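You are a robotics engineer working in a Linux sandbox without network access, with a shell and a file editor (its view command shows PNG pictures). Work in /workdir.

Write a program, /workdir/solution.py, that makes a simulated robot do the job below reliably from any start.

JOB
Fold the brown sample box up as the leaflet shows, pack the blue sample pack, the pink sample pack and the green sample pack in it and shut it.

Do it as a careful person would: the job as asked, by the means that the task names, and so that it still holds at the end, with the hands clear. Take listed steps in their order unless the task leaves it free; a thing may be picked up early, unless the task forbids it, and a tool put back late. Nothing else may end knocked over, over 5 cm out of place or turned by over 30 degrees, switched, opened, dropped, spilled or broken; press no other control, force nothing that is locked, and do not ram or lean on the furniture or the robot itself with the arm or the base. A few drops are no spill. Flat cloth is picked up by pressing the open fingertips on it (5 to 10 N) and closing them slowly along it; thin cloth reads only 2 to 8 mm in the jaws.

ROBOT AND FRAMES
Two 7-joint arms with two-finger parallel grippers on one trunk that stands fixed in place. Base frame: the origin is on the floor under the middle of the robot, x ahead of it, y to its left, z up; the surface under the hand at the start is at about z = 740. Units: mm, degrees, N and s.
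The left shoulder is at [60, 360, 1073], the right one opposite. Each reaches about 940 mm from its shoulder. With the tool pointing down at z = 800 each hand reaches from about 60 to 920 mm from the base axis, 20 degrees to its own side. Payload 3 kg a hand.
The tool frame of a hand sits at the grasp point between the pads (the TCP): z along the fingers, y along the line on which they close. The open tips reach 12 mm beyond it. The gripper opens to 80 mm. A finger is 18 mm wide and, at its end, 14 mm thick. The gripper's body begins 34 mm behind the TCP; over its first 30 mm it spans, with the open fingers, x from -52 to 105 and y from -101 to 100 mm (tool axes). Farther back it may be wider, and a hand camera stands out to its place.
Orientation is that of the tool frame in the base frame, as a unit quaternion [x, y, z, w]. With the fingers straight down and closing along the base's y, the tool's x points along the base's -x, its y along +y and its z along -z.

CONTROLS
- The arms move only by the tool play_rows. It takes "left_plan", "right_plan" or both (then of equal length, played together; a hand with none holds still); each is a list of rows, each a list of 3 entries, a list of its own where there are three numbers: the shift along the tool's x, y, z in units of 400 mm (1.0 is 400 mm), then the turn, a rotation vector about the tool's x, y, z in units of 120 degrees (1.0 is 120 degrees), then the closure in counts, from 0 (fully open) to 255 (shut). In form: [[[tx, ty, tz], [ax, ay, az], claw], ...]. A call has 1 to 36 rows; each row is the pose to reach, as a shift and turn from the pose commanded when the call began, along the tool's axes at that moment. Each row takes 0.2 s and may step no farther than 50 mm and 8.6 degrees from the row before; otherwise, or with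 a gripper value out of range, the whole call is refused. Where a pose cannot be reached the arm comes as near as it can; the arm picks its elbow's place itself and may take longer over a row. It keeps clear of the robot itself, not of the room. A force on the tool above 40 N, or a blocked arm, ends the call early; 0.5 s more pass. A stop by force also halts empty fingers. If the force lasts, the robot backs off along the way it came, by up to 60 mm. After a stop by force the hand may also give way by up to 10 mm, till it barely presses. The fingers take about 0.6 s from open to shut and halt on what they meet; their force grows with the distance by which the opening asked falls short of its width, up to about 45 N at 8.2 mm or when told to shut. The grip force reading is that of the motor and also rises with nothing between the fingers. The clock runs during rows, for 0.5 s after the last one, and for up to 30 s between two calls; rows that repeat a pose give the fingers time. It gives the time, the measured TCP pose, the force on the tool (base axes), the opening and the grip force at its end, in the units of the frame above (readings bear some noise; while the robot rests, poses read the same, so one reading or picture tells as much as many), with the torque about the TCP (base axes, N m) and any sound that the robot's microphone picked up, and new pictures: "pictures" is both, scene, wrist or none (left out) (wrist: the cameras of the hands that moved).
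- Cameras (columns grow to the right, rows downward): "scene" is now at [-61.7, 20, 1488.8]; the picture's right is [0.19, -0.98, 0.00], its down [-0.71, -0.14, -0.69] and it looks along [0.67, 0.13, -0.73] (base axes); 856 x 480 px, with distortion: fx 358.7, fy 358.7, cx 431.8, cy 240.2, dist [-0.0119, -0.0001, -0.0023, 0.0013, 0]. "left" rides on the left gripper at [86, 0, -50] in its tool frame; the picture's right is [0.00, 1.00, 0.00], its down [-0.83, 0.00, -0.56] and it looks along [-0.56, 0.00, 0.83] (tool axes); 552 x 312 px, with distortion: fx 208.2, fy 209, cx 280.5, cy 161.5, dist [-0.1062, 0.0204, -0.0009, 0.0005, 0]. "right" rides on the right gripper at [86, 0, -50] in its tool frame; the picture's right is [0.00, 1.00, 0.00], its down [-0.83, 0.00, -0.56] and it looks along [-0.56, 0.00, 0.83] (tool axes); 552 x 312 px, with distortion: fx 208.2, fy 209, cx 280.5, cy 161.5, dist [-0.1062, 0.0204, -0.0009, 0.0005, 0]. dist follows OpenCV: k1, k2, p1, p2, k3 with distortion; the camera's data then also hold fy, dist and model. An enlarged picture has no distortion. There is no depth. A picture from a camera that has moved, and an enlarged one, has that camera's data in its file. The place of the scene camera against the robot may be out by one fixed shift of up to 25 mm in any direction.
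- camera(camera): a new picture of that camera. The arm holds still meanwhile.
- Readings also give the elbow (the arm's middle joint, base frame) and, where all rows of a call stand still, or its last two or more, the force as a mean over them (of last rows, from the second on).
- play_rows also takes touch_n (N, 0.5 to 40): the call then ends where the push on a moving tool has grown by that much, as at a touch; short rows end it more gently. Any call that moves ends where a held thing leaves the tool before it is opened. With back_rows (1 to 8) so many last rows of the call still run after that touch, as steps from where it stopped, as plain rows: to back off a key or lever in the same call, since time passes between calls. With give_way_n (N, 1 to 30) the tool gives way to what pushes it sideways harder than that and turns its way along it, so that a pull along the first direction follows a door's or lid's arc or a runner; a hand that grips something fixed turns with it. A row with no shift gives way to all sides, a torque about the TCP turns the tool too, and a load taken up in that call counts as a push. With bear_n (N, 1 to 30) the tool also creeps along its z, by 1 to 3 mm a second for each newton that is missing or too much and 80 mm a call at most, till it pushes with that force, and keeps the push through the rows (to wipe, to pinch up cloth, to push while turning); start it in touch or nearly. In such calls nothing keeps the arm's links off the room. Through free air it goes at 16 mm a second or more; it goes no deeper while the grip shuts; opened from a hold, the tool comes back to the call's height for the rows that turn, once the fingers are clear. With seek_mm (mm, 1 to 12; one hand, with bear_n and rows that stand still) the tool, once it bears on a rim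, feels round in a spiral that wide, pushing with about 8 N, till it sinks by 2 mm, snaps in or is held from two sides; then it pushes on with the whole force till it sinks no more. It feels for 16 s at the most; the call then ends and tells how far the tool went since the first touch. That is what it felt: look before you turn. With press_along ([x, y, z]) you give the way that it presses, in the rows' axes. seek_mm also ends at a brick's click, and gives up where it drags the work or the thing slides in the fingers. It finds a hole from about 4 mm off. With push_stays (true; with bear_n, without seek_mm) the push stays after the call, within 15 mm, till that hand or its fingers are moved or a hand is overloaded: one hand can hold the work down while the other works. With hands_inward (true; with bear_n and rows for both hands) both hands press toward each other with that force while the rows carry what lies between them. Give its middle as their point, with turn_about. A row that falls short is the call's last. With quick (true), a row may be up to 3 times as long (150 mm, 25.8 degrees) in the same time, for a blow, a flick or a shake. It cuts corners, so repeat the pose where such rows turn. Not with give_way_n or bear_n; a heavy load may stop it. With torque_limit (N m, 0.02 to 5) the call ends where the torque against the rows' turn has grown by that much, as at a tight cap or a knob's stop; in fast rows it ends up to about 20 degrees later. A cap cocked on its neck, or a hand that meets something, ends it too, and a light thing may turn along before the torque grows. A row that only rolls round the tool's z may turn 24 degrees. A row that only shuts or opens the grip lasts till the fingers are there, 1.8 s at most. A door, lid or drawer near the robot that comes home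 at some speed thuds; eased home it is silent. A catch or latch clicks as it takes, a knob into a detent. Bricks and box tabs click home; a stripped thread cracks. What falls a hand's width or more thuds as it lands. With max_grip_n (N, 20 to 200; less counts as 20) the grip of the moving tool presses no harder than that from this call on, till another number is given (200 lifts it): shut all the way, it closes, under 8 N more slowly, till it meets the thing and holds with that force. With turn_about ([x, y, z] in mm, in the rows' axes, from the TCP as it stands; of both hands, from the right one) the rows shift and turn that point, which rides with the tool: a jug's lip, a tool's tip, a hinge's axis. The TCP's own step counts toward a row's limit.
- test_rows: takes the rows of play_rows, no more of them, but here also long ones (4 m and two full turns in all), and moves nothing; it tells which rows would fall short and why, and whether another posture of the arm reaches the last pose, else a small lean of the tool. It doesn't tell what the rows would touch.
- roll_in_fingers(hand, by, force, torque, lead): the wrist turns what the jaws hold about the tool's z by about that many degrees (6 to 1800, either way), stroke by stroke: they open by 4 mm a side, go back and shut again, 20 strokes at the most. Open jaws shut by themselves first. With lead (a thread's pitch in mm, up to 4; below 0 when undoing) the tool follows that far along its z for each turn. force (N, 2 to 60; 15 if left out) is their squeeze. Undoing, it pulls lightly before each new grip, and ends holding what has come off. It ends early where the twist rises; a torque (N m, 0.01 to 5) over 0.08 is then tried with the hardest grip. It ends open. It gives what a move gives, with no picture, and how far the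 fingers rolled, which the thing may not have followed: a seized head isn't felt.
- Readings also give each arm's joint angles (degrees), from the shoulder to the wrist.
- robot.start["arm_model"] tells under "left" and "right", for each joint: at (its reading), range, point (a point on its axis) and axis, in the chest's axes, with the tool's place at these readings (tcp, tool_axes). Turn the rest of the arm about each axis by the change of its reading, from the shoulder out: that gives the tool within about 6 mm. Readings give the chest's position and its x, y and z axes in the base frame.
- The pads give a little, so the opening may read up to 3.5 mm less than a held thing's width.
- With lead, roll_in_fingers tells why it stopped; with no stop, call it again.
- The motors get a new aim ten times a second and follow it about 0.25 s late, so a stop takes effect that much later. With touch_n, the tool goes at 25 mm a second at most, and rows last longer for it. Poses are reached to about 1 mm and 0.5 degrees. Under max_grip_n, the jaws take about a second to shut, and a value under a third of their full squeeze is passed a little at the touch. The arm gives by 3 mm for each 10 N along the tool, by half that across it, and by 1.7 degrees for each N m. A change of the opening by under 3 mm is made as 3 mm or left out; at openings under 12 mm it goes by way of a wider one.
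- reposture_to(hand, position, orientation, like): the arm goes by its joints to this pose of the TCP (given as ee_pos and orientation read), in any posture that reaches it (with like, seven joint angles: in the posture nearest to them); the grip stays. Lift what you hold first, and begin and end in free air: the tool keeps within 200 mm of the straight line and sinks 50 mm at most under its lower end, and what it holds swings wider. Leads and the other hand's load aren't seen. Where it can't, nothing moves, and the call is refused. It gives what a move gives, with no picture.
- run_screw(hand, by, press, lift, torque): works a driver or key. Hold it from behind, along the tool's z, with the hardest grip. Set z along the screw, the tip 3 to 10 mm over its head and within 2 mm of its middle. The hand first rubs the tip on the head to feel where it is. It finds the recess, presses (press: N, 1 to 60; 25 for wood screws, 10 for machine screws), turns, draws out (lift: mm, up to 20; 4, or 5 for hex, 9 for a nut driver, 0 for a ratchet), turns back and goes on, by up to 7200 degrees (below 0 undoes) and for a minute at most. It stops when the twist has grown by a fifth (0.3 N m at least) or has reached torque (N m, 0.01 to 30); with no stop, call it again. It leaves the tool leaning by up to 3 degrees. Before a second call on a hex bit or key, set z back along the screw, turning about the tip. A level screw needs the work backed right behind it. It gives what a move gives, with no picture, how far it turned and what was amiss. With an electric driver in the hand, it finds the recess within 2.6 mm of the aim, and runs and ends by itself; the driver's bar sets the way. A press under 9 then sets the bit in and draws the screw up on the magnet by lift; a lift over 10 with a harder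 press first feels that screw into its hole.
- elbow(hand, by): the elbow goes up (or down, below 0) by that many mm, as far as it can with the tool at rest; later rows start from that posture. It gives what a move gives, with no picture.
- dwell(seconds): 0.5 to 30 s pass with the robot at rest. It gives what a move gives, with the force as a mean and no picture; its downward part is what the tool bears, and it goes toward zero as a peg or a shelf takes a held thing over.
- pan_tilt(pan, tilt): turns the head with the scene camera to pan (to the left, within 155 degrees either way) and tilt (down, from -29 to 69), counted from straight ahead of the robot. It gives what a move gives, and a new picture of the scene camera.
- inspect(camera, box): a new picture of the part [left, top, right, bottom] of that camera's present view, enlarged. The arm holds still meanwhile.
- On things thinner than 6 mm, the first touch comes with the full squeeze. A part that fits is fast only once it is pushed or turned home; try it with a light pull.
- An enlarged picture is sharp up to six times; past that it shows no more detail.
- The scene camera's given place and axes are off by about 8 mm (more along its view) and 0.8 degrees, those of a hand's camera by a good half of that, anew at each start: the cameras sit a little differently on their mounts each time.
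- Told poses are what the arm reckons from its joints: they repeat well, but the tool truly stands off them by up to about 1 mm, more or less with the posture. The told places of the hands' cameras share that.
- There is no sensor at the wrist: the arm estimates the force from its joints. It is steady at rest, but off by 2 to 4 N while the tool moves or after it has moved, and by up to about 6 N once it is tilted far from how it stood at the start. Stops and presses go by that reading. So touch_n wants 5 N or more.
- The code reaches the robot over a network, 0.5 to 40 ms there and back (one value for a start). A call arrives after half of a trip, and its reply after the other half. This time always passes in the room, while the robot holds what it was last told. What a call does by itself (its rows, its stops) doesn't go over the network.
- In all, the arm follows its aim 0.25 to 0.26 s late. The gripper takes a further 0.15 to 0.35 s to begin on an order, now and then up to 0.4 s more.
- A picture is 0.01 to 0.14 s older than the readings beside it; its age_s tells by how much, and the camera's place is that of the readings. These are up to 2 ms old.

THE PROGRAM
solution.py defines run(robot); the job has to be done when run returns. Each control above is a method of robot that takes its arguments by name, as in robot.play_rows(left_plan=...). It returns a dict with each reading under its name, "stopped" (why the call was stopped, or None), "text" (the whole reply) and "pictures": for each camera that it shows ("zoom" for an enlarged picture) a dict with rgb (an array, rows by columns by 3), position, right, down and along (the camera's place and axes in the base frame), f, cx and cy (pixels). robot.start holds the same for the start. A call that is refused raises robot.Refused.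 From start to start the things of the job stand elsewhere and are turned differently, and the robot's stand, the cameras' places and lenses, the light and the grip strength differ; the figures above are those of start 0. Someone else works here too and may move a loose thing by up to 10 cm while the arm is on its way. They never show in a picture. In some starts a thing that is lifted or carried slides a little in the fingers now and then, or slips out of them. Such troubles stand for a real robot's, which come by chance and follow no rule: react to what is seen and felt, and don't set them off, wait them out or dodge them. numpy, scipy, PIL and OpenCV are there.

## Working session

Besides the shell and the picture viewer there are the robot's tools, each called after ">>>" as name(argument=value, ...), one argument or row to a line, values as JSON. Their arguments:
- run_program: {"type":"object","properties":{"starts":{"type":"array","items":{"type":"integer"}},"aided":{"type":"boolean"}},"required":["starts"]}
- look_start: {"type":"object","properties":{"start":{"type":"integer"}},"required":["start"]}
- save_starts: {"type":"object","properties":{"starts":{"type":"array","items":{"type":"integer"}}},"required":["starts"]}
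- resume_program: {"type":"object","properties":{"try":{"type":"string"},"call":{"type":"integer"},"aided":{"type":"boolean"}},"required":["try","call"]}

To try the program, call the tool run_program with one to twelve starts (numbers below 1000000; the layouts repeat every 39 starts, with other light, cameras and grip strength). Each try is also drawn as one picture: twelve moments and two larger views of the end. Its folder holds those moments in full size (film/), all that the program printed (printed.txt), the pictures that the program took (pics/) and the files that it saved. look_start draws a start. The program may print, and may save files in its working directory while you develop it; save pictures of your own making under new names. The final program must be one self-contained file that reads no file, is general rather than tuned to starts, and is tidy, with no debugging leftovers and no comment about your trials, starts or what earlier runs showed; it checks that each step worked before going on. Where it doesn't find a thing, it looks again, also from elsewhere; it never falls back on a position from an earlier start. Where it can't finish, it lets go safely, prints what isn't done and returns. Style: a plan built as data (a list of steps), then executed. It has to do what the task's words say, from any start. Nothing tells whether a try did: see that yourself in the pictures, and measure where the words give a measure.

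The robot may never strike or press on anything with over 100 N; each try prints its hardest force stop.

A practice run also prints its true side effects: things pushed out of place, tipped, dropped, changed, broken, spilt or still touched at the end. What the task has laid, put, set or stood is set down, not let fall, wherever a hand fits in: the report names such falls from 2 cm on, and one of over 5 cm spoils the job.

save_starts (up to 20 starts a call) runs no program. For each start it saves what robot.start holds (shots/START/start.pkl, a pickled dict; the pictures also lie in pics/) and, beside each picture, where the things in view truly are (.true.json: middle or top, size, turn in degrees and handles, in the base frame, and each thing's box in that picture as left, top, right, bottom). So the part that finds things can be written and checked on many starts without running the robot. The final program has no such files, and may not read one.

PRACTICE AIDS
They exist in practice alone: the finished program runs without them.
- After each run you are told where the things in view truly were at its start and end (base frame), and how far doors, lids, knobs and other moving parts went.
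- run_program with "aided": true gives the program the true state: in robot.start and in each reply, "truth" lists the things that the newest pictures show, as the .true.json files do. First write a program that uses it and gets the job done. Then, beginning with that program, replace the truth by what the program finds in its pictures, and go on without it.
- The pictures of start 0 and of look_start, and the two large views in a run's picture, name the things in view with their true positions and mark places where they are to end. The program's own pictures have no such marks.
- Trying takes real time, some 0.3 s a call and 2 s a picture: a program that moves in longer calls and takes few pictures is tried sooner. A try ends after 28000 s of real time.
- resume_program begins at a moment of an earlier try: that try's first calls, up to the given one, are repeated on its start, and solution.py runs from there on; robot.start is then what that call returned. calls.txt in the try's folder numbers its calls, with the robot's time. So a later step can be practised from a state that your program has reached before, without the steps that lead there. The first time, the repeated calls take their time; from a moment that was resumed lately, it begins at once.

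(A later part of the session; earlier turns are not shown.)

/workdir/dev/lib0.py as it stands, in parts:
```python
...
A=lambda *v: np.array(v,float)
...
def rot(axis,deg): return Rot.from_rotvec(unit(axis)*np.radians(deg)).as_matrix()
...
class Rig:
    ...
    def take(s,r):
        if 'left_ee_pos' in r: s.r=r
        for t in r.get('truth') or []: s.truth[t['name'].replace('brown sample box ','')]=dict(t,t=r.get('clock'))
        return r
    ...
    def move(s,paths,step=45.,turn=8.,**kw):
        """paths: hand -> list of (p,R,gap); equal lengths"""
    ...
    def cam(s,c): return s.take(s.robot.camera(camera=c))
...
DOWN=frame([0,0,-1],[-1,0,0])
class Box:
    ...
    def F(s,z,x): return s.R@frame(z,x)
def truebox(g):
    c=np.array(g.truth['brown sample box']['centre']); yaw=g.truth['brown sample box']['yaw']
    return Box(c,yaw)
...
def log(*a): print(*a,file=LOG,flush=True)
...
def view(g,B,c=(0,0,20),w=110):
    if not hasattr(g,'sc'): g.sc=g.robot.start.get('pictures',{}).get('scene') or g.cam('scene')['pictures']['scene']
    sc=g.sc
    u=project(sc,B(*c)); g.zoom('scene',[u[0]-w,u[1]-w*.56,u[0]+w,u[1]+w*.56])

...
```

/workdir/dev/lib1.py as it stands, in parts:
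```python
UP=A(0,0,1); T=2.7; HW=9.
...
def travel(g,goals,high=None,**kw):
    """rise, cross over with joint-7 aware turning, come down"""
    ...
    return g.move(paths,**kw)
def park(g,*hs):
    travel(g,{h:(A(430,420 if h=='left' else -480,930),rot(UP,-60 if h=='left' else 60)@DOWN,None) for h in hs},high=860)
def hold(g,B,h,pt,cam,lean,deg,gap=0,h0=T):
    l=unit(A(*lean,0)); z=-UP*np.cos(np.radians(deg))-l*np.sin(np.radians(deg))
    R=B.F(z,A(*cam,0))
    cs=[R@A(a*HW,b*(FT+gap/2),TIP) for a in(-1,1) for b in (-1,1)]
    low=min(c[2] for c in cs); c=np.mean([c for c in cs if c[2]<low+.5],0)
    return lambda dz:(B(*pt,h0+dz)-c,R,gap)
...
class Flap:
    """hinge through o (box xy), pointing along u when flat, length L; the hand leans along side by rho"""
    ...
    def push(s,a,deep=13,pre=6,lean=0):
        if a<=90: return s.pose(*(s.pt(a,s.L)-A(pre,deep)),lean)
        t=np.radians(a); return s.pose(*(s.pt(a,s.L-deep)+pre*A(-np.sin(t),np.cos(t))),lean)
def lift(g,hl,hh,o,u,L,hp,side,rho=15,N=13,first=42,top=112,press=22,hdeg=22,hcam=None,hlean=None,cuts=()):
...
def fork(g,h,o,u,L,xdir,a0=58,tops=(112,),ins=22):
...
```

View /workdir/m.png

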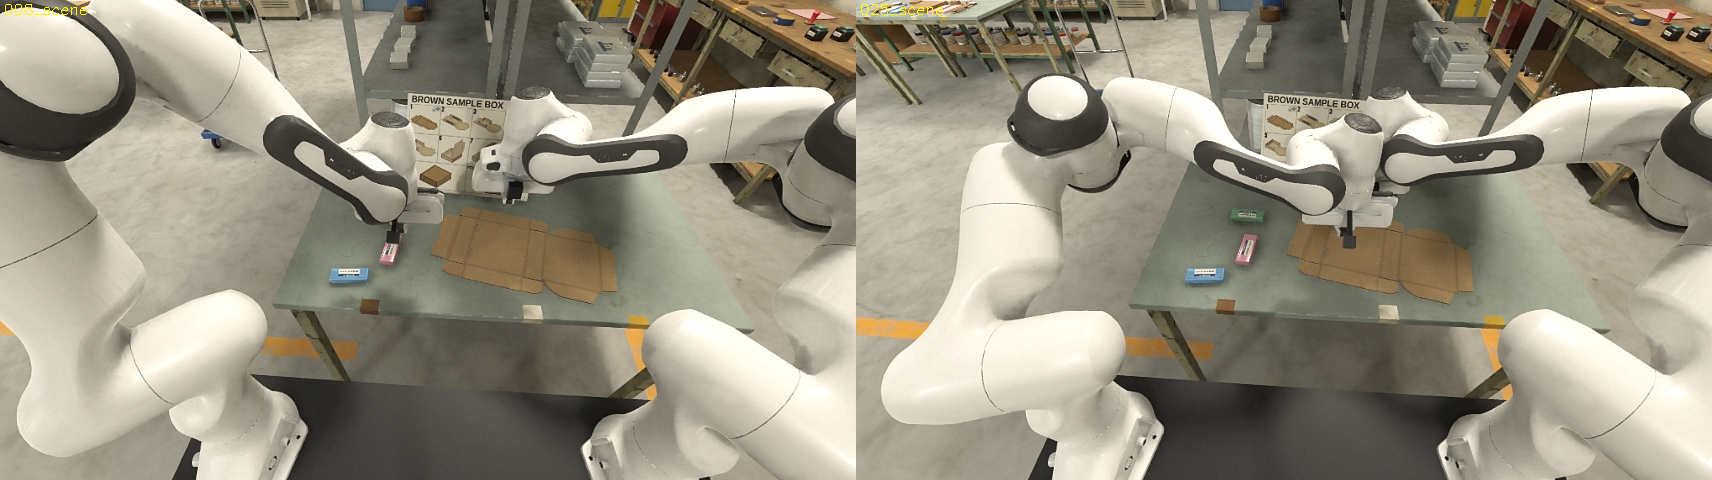

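```bash
cd /workdir; cat > arm.py <<'EOF'
import numpy as np,pickle
from scipy.spatial.transform import Rotation as Rot
from scipy.optimize import least_squares
np.set_printoptions(precision=1,suppress=True,linewidth=200)
M=pickle.load(open('shots/10/start.pkl','rb'))['arm_model']; CH=np.array([0,0,1073.])
def fk(h,q):
    m=M[h]; R=np.eye(3); t=CH.copy(); pts=[];axs=[]
    for i in range(7):
        a=np.array(m['axis'][i]); p=np.array(m['point'][i]); pts.append(R@p+t); axs.append(R@a)
        Ri=Rot.from_rotvec(a*np.radians(q[i]-m['at'][i])).as_matrix(); t=t+R@(p-Ri@p); R=R@Ri
    return R@m['tcp']+t,R@np.array(m['tool_axes']).T,np.array(pts),np.array(axs)
def swivel(h,q):
    p,R,P,X=fk(h,q); d=P[4]-P[0]; d/=np.linalg.norm(d); e=P[3]-P[0]; e-=d*(e@d)
    up=np.array([0,0,1.])-d*d[2]; up/=np.linalg.norm(up); out=np.cross(up,d)*(1 if h=='left' else -1)
    return np.degrees(np.arctan2(e@out,e@up))
def ik(h,p,R,sw,q0):
    def f(q):
        a,b,_,_=fk(h,q); return np.r_[a-p,Rot.from_matrix(b@R.T).as_rotvec()*200,(swivel(h,q)-sw)*.3]
    lo,hi=np.array(M[h]['range']).T
    r=least_squares(f,np.clip(q0,lo+1,hi-1),bounds=(lo,hi)); return r.x,np.linalg.norm(r.fun[:6])
def track(h,q,p,R,n=25):
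    q=np.array(q,float); p0,R0,_,_=fk(h,q); rv=Rot.from_matrix(R@R0.T).as_rotvec()
    for k in list(np.arange(1,n+1)/n)+[1]*3:
        a,b,P,X=fk(h,q); J=np.vstack([np.cross(X,a-P).T,X.T*200])
        e=np.r_[p0+(p-p0)*k-a,Rot.from_matrix(Rot.from_rotvec(rv*k).as_matrix()@R0@b.T).as_rotvec()*200]
        q+=np.degrees(J.T@np.linalg.solve(J@J.T+25*np.eye(6),e))
    return q
if __name__=='__main__':
    D=np.diag([-1.,1,-1]); Z=lambda a:Rot.from_euler('z',a,degrees=True).as_matrix()
    print(fk('right',[133.1,-58.6,-102.0,115.8,-65.0,67.5,-119.7])[0],swivel('right',[133.1,-58.6,-102.0,115.8,-65.0,67.5,-119.7]),swivel('right',[54.4,-46.0,-76.8,152.5,-56.2,57.4,-37.8]))
    print(track('right',[54.4,-46.0,-76.8,152.5,-56.2,57.4,-37.8],np.array([600,-150,900.]),Z(180)@D))
    for sw in (25,35,45,55):
        q,e=ik('right',np.array([470,-500,930.]),Z(90)@D,sw,[-100,45,90,150,-50,55,-60]); print(sw,q,e)
        for p,y in (((600,-100,755),180),((780,-100,755),180),((400,-100,755),0),((550,-330,755),90),((550,100,755),90)):
            q2=track('right',q,np.array(p,float),Z(y)@D); print('    ',p,q2,round(swivel('right',q2)),fk('right',q2)[2][3])
EOF
python3 arm.py
```

```text
[ 599.4 -150.   899.5] 56.799898817763385 45.538780164136355
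[ 132.9  -59.  -101.7  115.7  -65.2   67.6 -119.6]
25 [-122.6   25.1  101.   147.1  -36.6   44.2  -82.4] 2.5705536120446567e-12
     (600, -100, 755) [ -24.4   59.1   51.9  108.8  -64.9   48.2 -116.2] 44 [ 357.5 -423.7 1191.8]
     (780, -100, 755) [  -7.4   78.8   51.3   58.4  -57.5   65.1 -140.3] 51 [ 385.6 -337.1 1083.5]
     (400, -100, 755) [-94.7 -32.3 142.9 142.5  61.5  21.5  -6.9] -20 [ 127.8 -140.  1304.8]
     (550, -330, 755) [-45.8  40.5  42.  131.4 -60.   30.1 -45.2] 27 [ 275.2 -502.3 1273.3]
     (550, 100, 755) [  9.3  58.6  39.4  92.6 -47.8  47.  -20.5] 33 [ 350.4 -259.2 1183.5]
35 [-118.8   34.8   97.5  145.9  -47.2   50.3  -75.1] 3.295711831240298e-13
     (600, -100, 755) [ -28.5   64.3   57.3  108.3  -71.1   53.3 -114.1] 51 [ 360.4 -443.8 1170.1]
     (780, -100, 755) [  -9.2   81.5   56.5   58.   -63.3   67.5 -139.2] 57 [ 386.2 -342.8 1075. ]
     (400, -100, 755) [ -1.4  29.   29.  143.7 -53.1  17.1  76.3] 14 [ 277.1 -325.3 1314.5]
     (550, -330, 755) [-54.   46.7  50.  130.4 -68.4  36.8 -41. ] 35 [ 267.8 -538.1 1251.3]
     (550, 100, 755) [  4.8  62.3  45.7  91.9 -55.1  50.7 -17.5] 40 [ 360.6 -275.4 1168.7]
45 [-116.5   44.5   96.2  144.7  -55.8   57.4  -69.5] 5.150990478898163e-13
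     (600, -100, 755) [ -31.7   69.4   62.   107.9  -76.5   58.2 -112.8] 58 [ 361.7 -460.3 1147.8]
     (780, -100, 755) [ -10.6   84.1   61.5   57.7  -68.7   69.8 -138.3] 62 [ 386.3 -347.5 1066.5]
     (400, -100, 755) [-16.2  35.1  42.1 141.9 -66.3  24.9  84.5] 24 [ 298.1 -371.3 1296.3]
     (550, -330, 755) [-60.9  54.2  57.1 129.6 -76.   44.5 -38.1] 45 [ 257.9 -573.  1221.7]
     (550, 100, 755) [  0.4  67.2  52.5  91.2 -62.8  55.3 -14.8] 48 [ 370.3 -292.3 1149.4]
55 [-114.9   54.3   96.   143.8  -62.9   65.1  -65.2] 6.506630273537531e-13
     (600, -100, 755) [ -34.3   74.8   66.3  107.7  -81.5   63.3 -111.9] 64 [ 361.6 -474.5 1123.8]
     (780, -100, 755) [ -11.9   86.8   66.5   57.4  -74.1   72.2 -137.7] 68 [ 386.1 -351.4 1057.7]
     (400, -100, 755) [-31.4  47.3  56.1 140.5 -79.3  38.4  90.3] 39 [ 320.6 -438.8 1253.4]
     (550, -330, 755) [-66.5  62.6  63.  129.2 -82.6  52.9 -36.4] 55 [ 246.4 -603.6 1185.3]
     (550, 100, 755) [ -3.5  72.8  59.4  90.6 -70.6  60.7 -12.7] 57 [ 378.1 -308.3 1126.2]
```

```bash
cd /workdir; python3 - <<'EOF'
from arm import *
D=np.diag([-1.,1,-1]); Z=lambda a:Rot.from_euler('z',a,degrees=True).as_matrix()
q,e=ik('right',np.array([470,-500,930.]),Z(90)@D,50,[-100,45,90,150,-50,55,-60]); print(q,fk('left',q)[:2])
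for s in range(0,39,4):
    st=pickle.load(open(f'shots/{s}/start.pkl','rb'))
    for h in ('left','right'):
        q0=np.array(st[h+'_joint angles']); P=np.array([fk(h,q0+(q-q0)*k)[0] for k in np.linspace(0,1,15)])
        print(s,h,P.min(0),P.max(0),end=' | ')
    print()
EOF
python3 - <<'EOF'
s=open('/workdir/dev/lib1.py').read()
a=s.index('def park'); b=s.index('def hold')
s=s[:a]+'''REST=[-115.6,49.4,96,144.3,-59.5,61.2,-67.3]
def restpose(h): k=1 if h=='left' else -1; return A(470,500*k,930),rot(UP,-90*k)@DOWN
def park(g,*hs,reset=False):
    if not reset: travel(g,{h:(*restpose(h),None) for h in hs},high=860)
    for h in hs:
        if np.abs(A(*g.r[h+'_joint angles'])-REST).max()>8:
            p,R=restpose(h); g.take(g.robot.reposture_to(hand=h,position=p.tolist(),orientation=Rot.from_matrix(R).as_quat().tolist(),like=REST)); g.cmd[h]=(p,R)
            log('repost',h,g.r[h+'_joint angles'],g.r[h+'_ee_pos'],g.r['clock'])
'''+s[b:]
open('/workdir/dev/lib1.py','w').write(s)
EOF
cat > dev/e8.py <<'EOF'
def run(robot):
    g=Rig(robot); B=truebox(g); st(g,B)
    park(g,'left','right',reset=True)
    lift(g,'left','right',(91.5,-25),(1,0),48.1,(0,25),(0,-1),top=70,cuts=(30,45))
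    lift(g,'right','left',(-91.5,25),(-1,0),48.1,(0,-25),(0,1),cuts=(60,90,100))
    park(g,'left','right'); g.cam('scene')
    fork(g,'right',(91.5,0),(1,0),48.1,(0,1),tops=(100,112))
    park(g,'right'); view(g,B,(0,80,0),130); st(g,B)
EOF
./mk e8
```

```text
[-115.7   49.4   96.   144.2  -59.5   61.2  -67.2] (array([470. , 500. , 929.9]), array([[-0.,  1.,  0.],
       [ 1.,  0., -0.],
       [-0.,  0., -1.]]))
0 left [417.4 393.1 815.1] [520.9 500.  996.9] | 0 right [ 470.  -500.   836.1] [ 598.8 -154.6 1045.9] | 
4 left [461.  261.4 833.3] [ 585.9  500.  1057.6] | 4 right [ 456.3 -500.   835.4] [ 513.4 -111.9 1062.2] | 
8 left [470.  133.8 830.4] [ 573.6  500.  1022.5] | 8 right [ 430.9 -500.   823.6] [ 546.  -420.2 1031.1] | 
12 left [466.5 184.7 835.9] [ 569.1  500.  1051. ] | 12 right [ 422.4 -500.   832.8] [ 499.3 -297.1 1066.8] | 
16 left [434.3 366.7 823.7] [ 550.   500.  1033.5] | 16 right [ 467.2 -500.   819.4] [ 560.8 -146.9  979.7] | 
20 left [449.8 216.9 836.7] [ 533.2  500.  1065.9] | 20 right [ 415.5 -500.   813.9] [ 488.5 -246.1  976.9] | 
24 left [443.2 312.4 815.4] [564.1 500.  995.7] | 24 right [ 469.5 -500.   819. ] [539.2 -94.2 976. ] | 
28 left [416.8 253.3 817.6] [491.  500.  991.9] | 28 right [ 470.  -500.   819.8] [ 639.5 -243.1  972.7] | 
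32 left [470.  228.4 845.5] [ 636.7  500.  1073.6] | 32 right [ 433.2 -500.   834.7] [ 524.3 -306.  1077.2] | 
36 left [447.9 203.7 835.1] [ 526.6  500.  1069.6] | 36 right [ 457.5 -500.   834.9] [ 576.  -272.1 1056.4] | 
```

>>> run_program(
  starts=[30],
  aided=true,
)

```text
start 30: the program ran to its end; ended at 76 s after 41 calls; force stops 0; side effects: none; picture: runs/021_start30/film.png
truly, at the start (base frame, mm): brown sample box middle [572.0, -144.0, 741.0], turned 167.0 degrees; blue sample pack middle [436.0, 266.0, 749.0], turned 95.0 degrees; brown sample box inside top [572.0, -146.0, 743.0], turned 167.0 degrees; pink sample pack middle [534.0, 167.0, 749.0], turned -6.0 degrees; green sample pack middle [673.0, 184.0, 749.0], turned -93.0 degrees; brown sample box right side middle [459.0, -119.0, 741.0], turned to 0.0 degrees (shut 90.0, open 0.0); brown sample box back wall middle [549.0, -248.0, 741.0], turned to -0.0 degrees (shut 90.0, open 0.0); brown sample box right back ear middle [436.0, -221.0, 741.0], turned to 0.0 degrees (shut 90.0, open 0.0); brown sample box front wall middle [596.0, -41.0, 741.0], turned to -0.0 degrees (shut 90.0, open 0.0); brown sample box right front ear middle [483.0, -14.0, 741.0], turned to -0.0 degrees (shut 90.0, open 0.0); brown sample box left side middle [685.0, -170.0, 741.0], turned to 0.0 degrees (shut 90.0, open 0.0); brown sample box wall top middle [602.0, -15.0, 741.0], turned to -0.0 degrees (shut 90.0, open 0.0); brown sample box left back ear middle [662.0, -273.0, 741.0], turned to 0.0 degrees (shut 90.0, open 0.0); brown sample box lid middle [527.0, -346.0, 741.0], turned to 0.0 degrees (shut 90.0, open 0.0); brown sample box right lid wing middle [423.0, -325.0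, 741.0], turned to 0.0 degrees (shut 90.0, open 0.0); brown sample box inner wall middle [608.0, 12.0, 741.0], turned to 0.0 degrees (shut 90.0, open 0.0)
truly, at the end (base frame, mm): brown sample box middle [592.0, -151.0, 742.0], turned 165.0 degrees; blue sample pack middle [436.0, 266.0, 749.0], turned 95.0 degrees; brown sample box inside top [591.0, -153.0, 743.0], turned 165.0 degrees; pink sample pack middle [534.0, 167.0, 749.0], turned -6.0 degrees; green sample pack middle [673.0, 184.0, 749.0], turned -93.0 degrees; brown sample box lid flap middle [513.0, -443.0, 742.0], turned to 0.0 degrees (shut 90.0, open 0.0); brown sample box lid middle [538.0, -351.0, 741.0], turned to 0.0 degrees (shut 90.0, open 0.0); brown sample box right lid wing middle [435.0, -326.0, 742.0], turned to 0.2 degrees (shut 90.0, open 0.0); brown sample box left lid wing middle [639.0, -381.0, 742.0], turned to 0.0 degrees (shut 90.0, open 0.0); brown sample box back wall middle [564.0, -254.0, 742.0], turned to -0.0 degrees (shut 90.0, open 0.0); brown sample box right back ear middle [459.0, -225.0, 758.0], turned to 0.1 degrees (shut 90.0, open 0.0); brown sample box left back ear middle [665.0, -280.0, 762.0], turned to 0.1 degrees (shut 90.0, open 0.0); brown sample box right side middle [486.0, -123.0, 758.0], turned to 43.3 degrees (shut 90.0, open 0.0); brown sample box left side middle [692.0, -179.0, 762.0], turned to 58.0 degrees (shut 90.0, open 0.0)
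truly, parts that move: brown sample box right side turns from 90 (shut) to 0 (open) degrees: 0 at the start, 0 to 88.9 on the way, 43.3 at the end; brown sample box back wall turns from 90 (shut) to 0 (open) degrees: -0 at the start, -0 to 0.2 on the way, -0 at the end; brown sample box right back ear turns from 90 (shut) to 0 (open) degrees: 0 at the start, 0 to 0.1 on the way, 0.1 at the end; brown sample box front wall turns from 90 (shut) to 0 (open) degrees: -0 at the start, -0 to 0.2 on the way, 0.1 at the end; brown sample box right front ear turns from 90 (shut) to 0 (open) degrees: -0 at the start, -0 to -0 on the way, 0 at the end; brown sample box left side turns from 90 (shut) to 0 (open) degrees: 0 at the start, 0 to 117.7 on the way, 58 at the end; brown sample box wall top turns from 90 (shut) to 0 (open) degrees: -0 at the start, -0 to -0 on the way, -0 at the end; brown sample box left back ear turns from 90 (shut) to 0 (open) degrees: 0 at the start, 0 to 0.1 on the way, 0.1 at the end
```

```bash
cd /workdir; ./L
```

```text
 L[170.1 -370.5 328.3] f[0.0 0.0 0.0] w80 R[42.0 34.3 322.7] f[0.0 0.0 0.0] w80 |  | box 0 0 1 y0 t0 
repost left [-115.6, 48.7, 95.9, 144.1, -58.7, 60.8, -67.6] [470.5, 500.3, 930.2] 4.2
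repost right [-115.8, 48.9, 96.0, 144.2, -58.9, 60.9, -67.8] [470.2, -500.5, 930.1] 8.7
hover L[153.7 -14.5 20.0] f[-1.2 -1.0 -1.5] w0 R[0.1 17.0 24.4] f[-1.4 1.0 -1.0] w0 |  | box 0 0 1 y0 t0 
down L[154.0 -14.4 15.1] f[-1.7 -1.2 0.5] w0 R[0.4 16.2 16.9] f[1.0 4.4 19.5] w0 |  | box 0 0 1 y0 t0 
in L[144.4 -13.4 14.9] f[10.9 -1.3 4.6] w0 R[-2.0 16.2 17.2] f[-5.7 1.6 17.4] w0 |  | box -4 0 1 y-1 t0 
a30 L[139.5 -14.5 32.9] f[11.8 -2.2 -2.9] w0 R[-2.3 16.1 16.9] f[-6.1 1.8 17.5] w0 | RS=22 | box -4 0 1 y-1 t0 
first d5.3 L[134.0 -14.4 42.1] f[11.4 -0.4 0.9] w0 R[-2.3 16.1 16.9] f[-6.2 1.8 17.5] w0 | RS=35 | box -4 0 1 y-1 t0 
again L[153.5 -14.2 19.0] f[1.9 -1.3 -1.1] w0 | RS=12 | box -4 0 1 y-1 t0 
b30 L[141.1 -14.4 25.7] f[11.3 -3.5 0.2] w0 R[-2.4 16.1 16.9] f[-6.2 1.8 17.5] w0 | RS=21 | box -4 0 1 y-1 t0 
b45 L[135.7 -14.0 36.0] f[14.8 -4.0 1.4] w0 R[-2.4 16.1 16.9] f[-6.7 1.7 17.3] w0 | RS=35 | box -4 0 1 y-1 t0 
top L[114.3 -13.5 49.8] f[6.9 -0.5 3.8] w0 R[-2.4 16.1 16.9] f[-6.8 1.3 17.3] w0 | RS=69 | box -4 0 1 y-1 t0 
off L[139.2 -14.8 81.7] f[-0.6 1.4 0.0] w0 R[0.1 16.5 88.2] f[0.4 0.7 -2.2] w0 | RS=32 | box -3 0 1 y-1 t0 
hover L[0.2 -16.3 24.8] f[0.5 -0.8 -0.3] w0 R[-153.5 14.6 19.8] f[-0.6 0.8 -1.2] w0 | RS=32 | box 0 0 1 y0 t0 
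down L[-1.4 -16.0 16.6] f[4.9 -0.8 20.2] w0 R[-153.3 14.6 15.4] f[-1.0 1.5 2.2] w0 | RS=32 | box -1 1 1 y0 t0 
in L[-1.2 -15.9 16.5] f[6.2 -0.9 20.6] w0 R[-148.5 16.7 15.5] f[-14.1 1.6 1.4] w0 | RS=32 | box -0 1 1 y0 t0 
first d4.9 L[-1.0 -15.7 16.5] f[6.2 -0.8 20.5] w0 R[-137.5 16.9 44.4] f[-10.9 2.5 0.2] w0 | LS=38 RS=32 | box -0 1 1 y0 t0 
again R[-153.2 14.4 18.6] f[-1.0 1.8 -1.1] w0 | LS=14 RS=32 | box -0 1 1 y0 t0 
b60 L[-0.6 -15.4 16.5] f[6.0 -0.5 20.0] w0 R[-122.2 16.2 47.2] f[-7.7 2.9 2.1] w0 | LS=64 RS=32 | box -0 1 1 y0 t0 
b90 L[-0.7 -15.4 16.5] f[6.1 -0.5 19.9] w0 R[-96.9 15.5 51.8] f[-4.3 1.3 0.2] w0 | LS=97 RS=32 | box -0 1 1 y0 t0 
b100 L[-0.7 -15.3 16.5] f[5.9 -0.4 20.2] w0 R[-90.8 15.0 51.3] f[-4.2 1.6 0.6] w0 | LS=106 RS=32 | box -0 1 1 y0 t0 
top L[-0.8 -15.4 16.5] f[6.1 -0.6 20.2] w0 R[-84.2 15.2 48.7] f[-4.8 1.3 0.0] w0 | LS=118 RS=32 | box -0 1 1 y0 t0 
off L[-0.2 -16.1 87.3] f[-0.1 -1.3 -2.4] w0 R[-110.2 14.7 100.1] f[0.1 1.7 -2.1] w0 | LS=58 RS=32 | box 8 1 2 y0 t0 
fork R[138.3 -0.5 60.0] f[0.5 2.3 2.1] w50 | LS=58 RS=32 | box 0 0 2 y0 t0 
over R[119.3 0.2 30.9] f[2.7 0.4 10.8] w49 | LS=58 RS=32 | box 0 0 2 y0 t0 
shut R[109.9 -0.1 35.2] f[-1.8 1.4 5.7] w4 | LS=58 RS=48 | box -12 1 1 y0 t0 
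f100 R[80.9 -1.4 46.1] f[-4.8 0.7 15.1] w4 | LS=58 RS=89 | box -10 -0 1 y-1 t0 
  rel R[99.3 0.1 38.3] f[-0.8 1.6 0.1] w20 | LS=58 RS=46 | box -17 2 2 y-1 t0 
f112 R[73.9 -0.0 49.1] f[2.3 8.5 34.4] w8 | LS=58 RS=82 | box -21 1 1 y-1 t0 
  rel R[91.8 0.3 38.8] f[-0.7 2.0 0.1] w20 | LS=58 RS=44 | box -26 1 2 y-1 t0 
off R[92.0 0.2 100.6] f[-0.2 -0.1 -1.6] w20 | LS=58 RS=43 | box -26 1 2 y-1 t0 
repost right [-115.8, 48.8, 96.1, 144.3, -59.1, 60.7, -67.7] [470.2, -499.9, 930.3] 75.8
 L[244.0 -604.4 189.7] f[-0.5 1.2 1.2] w0 R[19.1 369.7 190.3] f[-0.8 0.9 0.3] w20 |  | box -21 2 2 y-2 t0 
```

```bash
cd /workdir; cat > dev/e10.py <<'EOF'
def run(robot):
    g=Rig(robot); B=truebox(g); st(g,B)
    park(g,'left','right',reset=True)
    lift(g,'right','left',(-91.5,25),(-1,0),48.1,(0,-25),(0,1),top=85)
    B=truebox(g); F=Flap(B,(-91.5,20),(-1,0),48.1,(0,1),10); H=hold(g,B,'left',(45,-30),(1,0),(0,-1),22)
    travel(g,{'left':H(6),'right':F.push(40,pre=-8)},high=840); g.move({'left':[H(-10)]},step=4)
    last=40
    for a,wait in ((88,0),(88,5),(88,25),(88,0),(115,0),(135,0),(150,0),(165,0),(178,0),(178,20)):
        g.move({'right':[F.push(b,pre=3) for b in np.linspace(last,a,9)]}); st(g,B,f'to{a}','R')
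        if wait: g.take(robot.dwell(seconds=wait)); st(g,B,f'  held{wait}','R')
        last=max(30,.55*(a-13)-8)
        g.move({'right':[F.push(b,pre=0) for b in np.linspace(a,last,9)]}); st(g,B,'     rel','R')
    g.take(robot.dwell(seconds=30)); st(g,B,'  later','R')
EOF
./mk e10
```

```text
(no output)
```

>>> run_program(
  starts=[30],
  aided=true,
)

```text
start 30: the program ran to its end; ended at 162 s after 39 calls; force stops 0; side effects: sample box is still touched; picture: runs/022_start30/film.png
truly, at the start (base frame, mm): brown sample box middle [572.0, -144.0, 741.0], turned 167.0 degrees; blue sample pack middle [436.0, 266.0, 749.0], turned 95.0 degrees; brown sample box inside top [572.0, -146.0, 743.0], turned 167.0 degrees; pink sample pack middle [534.0, 167.0, 749.0], turned -6.0 degrees; green sample pack middle [673.0, 184.0, 749.0], turned -93.0 degrees; brown sample box right side middle [459.0, -119.0, 741.0], turned to 0.0 degrees (shut 90.0, open 0.0); brown sample box back wall middle [549.0, -248.0, 741.0], turned to -0.0 degrees (shut 90.0, open 0.0); brown sample box right back ear middle [436.0, -221.0, 741.0], turned to 0.0 degrees (shut 90.0, open 0.0); brown sample box front wall middle [596.0, -41.0, 741.0], turned to -0.0 degrees (shut 90.0, open 0.0); brown sample box right front ear middle [483.0, -14.0, 741.0], turned to -0.0 degrees (shut 90.0, open 0.0); brown sample box left side middle [685.0, -170.0, 741.0], turned to 0.0 degrees (shut 90.0, open 0.0); brown sample box wall top middle [602.0, -15.0, 741.0], turned to -0.0 degrees (shut 90.0, open 0.0); brown sample box left back ear middle [662.0, -273.0, 741.0], turned to 0.0 degrees (shut 90.0, open 0.0); brown sample box lid middle [527.0, -346.0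, 741.0], turned to 0.0 degrees (shut 90.0, open 0.0); brown sample box right lid wing middle [423.0, -325.0, 741.0], turned to 0.0 degrees (shut 90.0, open 0.0); brown sample box inner wall middle [608.0, 12.0, 741.0], turned to 0.0 degrees (shut 90.0, open 0.0)
truly, at the end (base frame, mm): brown sample box middle [570.0, -145.0, 741.0], turned 167.0 degrees; blue sample pack middle [436.0, 266.0, 749.0], turned 95.0 degrees; brown sample box inside top [570.0, -147.0, 743.0], turned 167.0 degrees; pink sample pack middle [534.0, 167.0, 749.0], turned -6.0 degrees; green sample pack middle [673.0, 184.0, 749.0], turned -93.0 degrees; brown sample box left side middle [658.0, -166.0, 766.0], turned to 92.6 degrees (shut 90.0, open 0.0); brown sample box right side middle [458.0, -119.0, 742.0], turned to 0.1 degrees (shut 90.0, open 0.0); brown sample box front wall middle [595.0, -42.0, 742.0], turned to 0.0 degrees (shut 90.0, open 0.0); brown sample box left back ear middle [647.0, -268.0, 766.0], turned to -27.1 degrees (shut 90.0, open 0.0); brown sample box left front ear middle [697.0, -70.0, 766.0], turned to -32.9 degrees (shut 90.0, open 0.0); brown sample box right front ear middle [483.0, -14.0, 742.0], turned to 0.0 degrees (shut 90.0, open 0.0); brown sample box wall top middle [601.0, -16.0, 742.0], turned to -0.0 degrees (shut 90.0, open 0.0); brown sample box back wall middle [546.0, -248.0, 742.0], turned to 0.1 degrees (shut 90.0, open 0.0); brown sample box right back ear middle [434.0, -221.0, 742.0], turned to 0.1 degrees (shut 90.0, open 0.0); brown sample box inner wall middle [607.0, 10.0, 742.0], turned to -0.0 degrees (shut 90.0, open 0.0); brown sample box left lid wing middle [625.0, -373.0, 742.0], turned to 0.0 degrees (shut 90.0, open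 0.0)
truly, parts that move: brown sample box right side turns from 90 (shut) to 0 (open) degrees: 0 at the start, 0 to 0.1 on the way, 0.1 at the end; brown sample box back wall turns from 90 (shut) to 0 (open) degrees: -0 at the start, -0 to 0.2 on the way, 0.1 at the end; brown sample box right back ear turns from 90 (shut) to 0 (open) degrees: 0 at the start, 0 to 0.1 on the way, 0.1 at the end; brown sample box front wall turns from 90 (shut) to 0 (open) degrees: -0 at the start, -0 to -0 on the way, 0 at the end; brown sample box right front ear turns from 90 (shut) to 0 (open) degrees: -0 at the start, -0 to -0 on the way, 0 at the end; brown sample box left side turns from 90 (shut) to 0 (open) degrees: 0 at the start, 0 to 154.8 on the way, 92.6 at the end; brown sample box wall top turns from 90 (shut) to 0 (open) degrees: -0 at the start, -0 to -0 on the way, -0 at the end; brown sample box left back ear turns from 90 (shut) to 0 (open) degrees: 0 at the start, -50.2 to 0 on the way, -27.1 at the end
```

```bash
cd /workdir; ./L
```

```text
 L[170.1 -370.5 328.3] f[0.0 0.0 0.0] w80 R[42.0 34.3 322.7] f[0.0 0.0 0.0] w80 |  | box 0 0 1 y0 t0 
repost left [-115.8, 48.8, 95.9, 144.2, -58.8, 60.6, -67.4] [470.3, 500.4, 930.1] 4.2
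repost right [-116.0, 48.5, 96.1, 144.4, -58.8, 60.3, -67.7] [469.8, -499.7, 929.9] 8.6
hover L[0.3 -15.7 25.3] f[-1.4 -0.9 -2.4] w0 R[-153.6 14.5 20.1] f[-1.7 0.7 -1.2] w0 |  | box 0 0 1 y0 t0 
down L[-0.7 -16.0 16.3] f[4.9 -2.9 19.9] w0 R[-152.9 14.6 15.5] f[-1.3 -1.6 1.5] w0 |  | box -1 1 1 y0 t0 
in L[-0.7 -16.0 16.3] f[5.4 -3.0 20.1] w0 R[-148.3 17.0 15.5] f[-14.1 1.1 -0.3] w0 |  | box -1 1 1 y0 t0 
first d4.7 L[-0.5 -15.8 16.3] f[5.9 -2.8 20.1] w0 R[-137.1 17.4 44.7] f[-10.1 2.2 0.8] w0 | LS=38 | box -0 1 1 y0 t0 
again R[-153.6 14.2 19.0] f[0.1 2.1 -0.1] w0 | LS=14 | box -0 1 1 y0 t0 
top L[0.1 -15.5 16.5] f[7.2 -2.4 19.2] w0 R[-101.2 15.4 52.0] f[-5.6 1.1 1.0] w0 | LS=90 | box 1 1 1 y0 t0 
off L[0.3 -16.7 88.4] f[-0.6 0.4 -1.9] w0 R[-130.0 14.2 90.6] f[0.8 1.0 -1.4] w0 | LS=44 | box 2 0 2 y0 t0 
to88 R[-101.1 8.7 51.1] f[-5.1 -1.2 -0.8] w0 | LS=92 | box -0 1 1 y0 t0 
     rel R[-140.8 8.3 27.5] f[-0.9 1.7 -0.1] w0 | LS=46 | box -0 1 1 y0 t0 
to88 R[-101.5 8.2 50.8] f[-4.9 0.8 -2.6] w0 | LS=91 | box -0 1 1 y0 t0 
  held5 R[-101.6 8.3 50.8] f[-4.7 1.5 -2.3] w0 | LS=91 | box -0 1 1 y0 t0 
     rel R[-141.3 8.0 27.8] f[0.2 3.2 -1.4] w0 | LS=52 | box -0 1 1 y0 t0 
to88 R[-101.3 8.3 51.5] f[-3.7 1.6 -2.5] w0 | LS=92 | box -0 1 1 y0 t0 
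  held25 R[-101.2 8.4 51.5] f[-3.3 1.8 -2.7] w0 | LS=92 | box -0 1 1 y0 t0 
     rel R[-141.3 8.1 28.1] f[-1.2 2.5 -0.1] w0 | LS=53 | box -0 1 1 y0 t0 
to88 R[-101.0 8.9 51.3] f[-4.9 0.8 -0.3] w0 | LS=92 | box -0 1 1 y0 t0 
     rel R[-141.3 8.0 27.3] f[-0.6 1.2 -1.5] w0 | LS=53 | box -0 1 1 y0 t0 
to115 R[-84.5 7.9 47.9] f[-4.3 0.9 1.8] w0 | LS=118 | box -0 1 1 y0 t0 
     rel R[-133.2 8.5 37.4] f[0.4 2.6 0.1] w0 | LS=59 | box -0 1 1 y0 t0 
to135 R[-75.5 8.2 41.5] f[-2.7 1.6 3.6] w0 | LS=135 | box -0 1 1 y0 t0 
     rel R[-125.5 8.4 42.5] f[-0.2 2.2 0.1] w0 | LS=68 | box -0 1 1 y0 t0 
to150 R[-73.1 8.8 38.3] f[-7.6 1.4 11.7] w0 | LBE=-11 LFE=-11 LS=141 | box -0 1 1 y0 t0 
     rel R[-119.4 7.9 45.7] f[0.1 2.1 -0.1] w0 | LBE=-3 LFE=-3 LS=74 | box -0 1 1 y0 t0 
to165 R[-70.5 7.9 35.3] f[-9.1 1.0 24.9] w0 | LBE=-24 LFE=-24 LS=146 | box -0 1 1 y0 t0 
     rel R[-113.3 7.9 48.1] f[-1.5 0.6 -1.3] w0 | LBE=-13 LFE=-13 LS=80 | box -0 1 1 y0 t0 
to178 R[-68.7 8.4 31.4] f[-6.8 4.0 31.0] w0 | LBE=-47 LFE=-47 LS=153 | box -0 1 1 y0 t0 
     rel R[-107.0 8.0 49.6] f[-0.0 1.4 0.4] w0 | LBE=-22 LFE=-26 LS=85 | box -0 1 1 y0 t0 
to178 R[-68.1 7.9 30.8] f[-5.4 3.8 31.5] w0 | LBE=-49 LFE=-57 LS=154 | box -0 1 1 y0 t0 
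  held20 R[-68.1 7.6 30.6] f[-5.5 2.6 30.9] w0 | LBE=-50 LFE=-60 LS=155 | box -0 1 1 y0 t0 
     rel R[-107.0 7.9 50.3] f[-0.5 1.9 -1.0] w0 | LBE=-27 LFE=-33 LS=93 | box -0 1 1 y0 t0 
  later R[-107.2 8.1 50.4] f[-0.9 2.1 -1.2] w0 | LBE=-27 LFE=-33 LS=93 | box -0 1 1 y0 t0 
```

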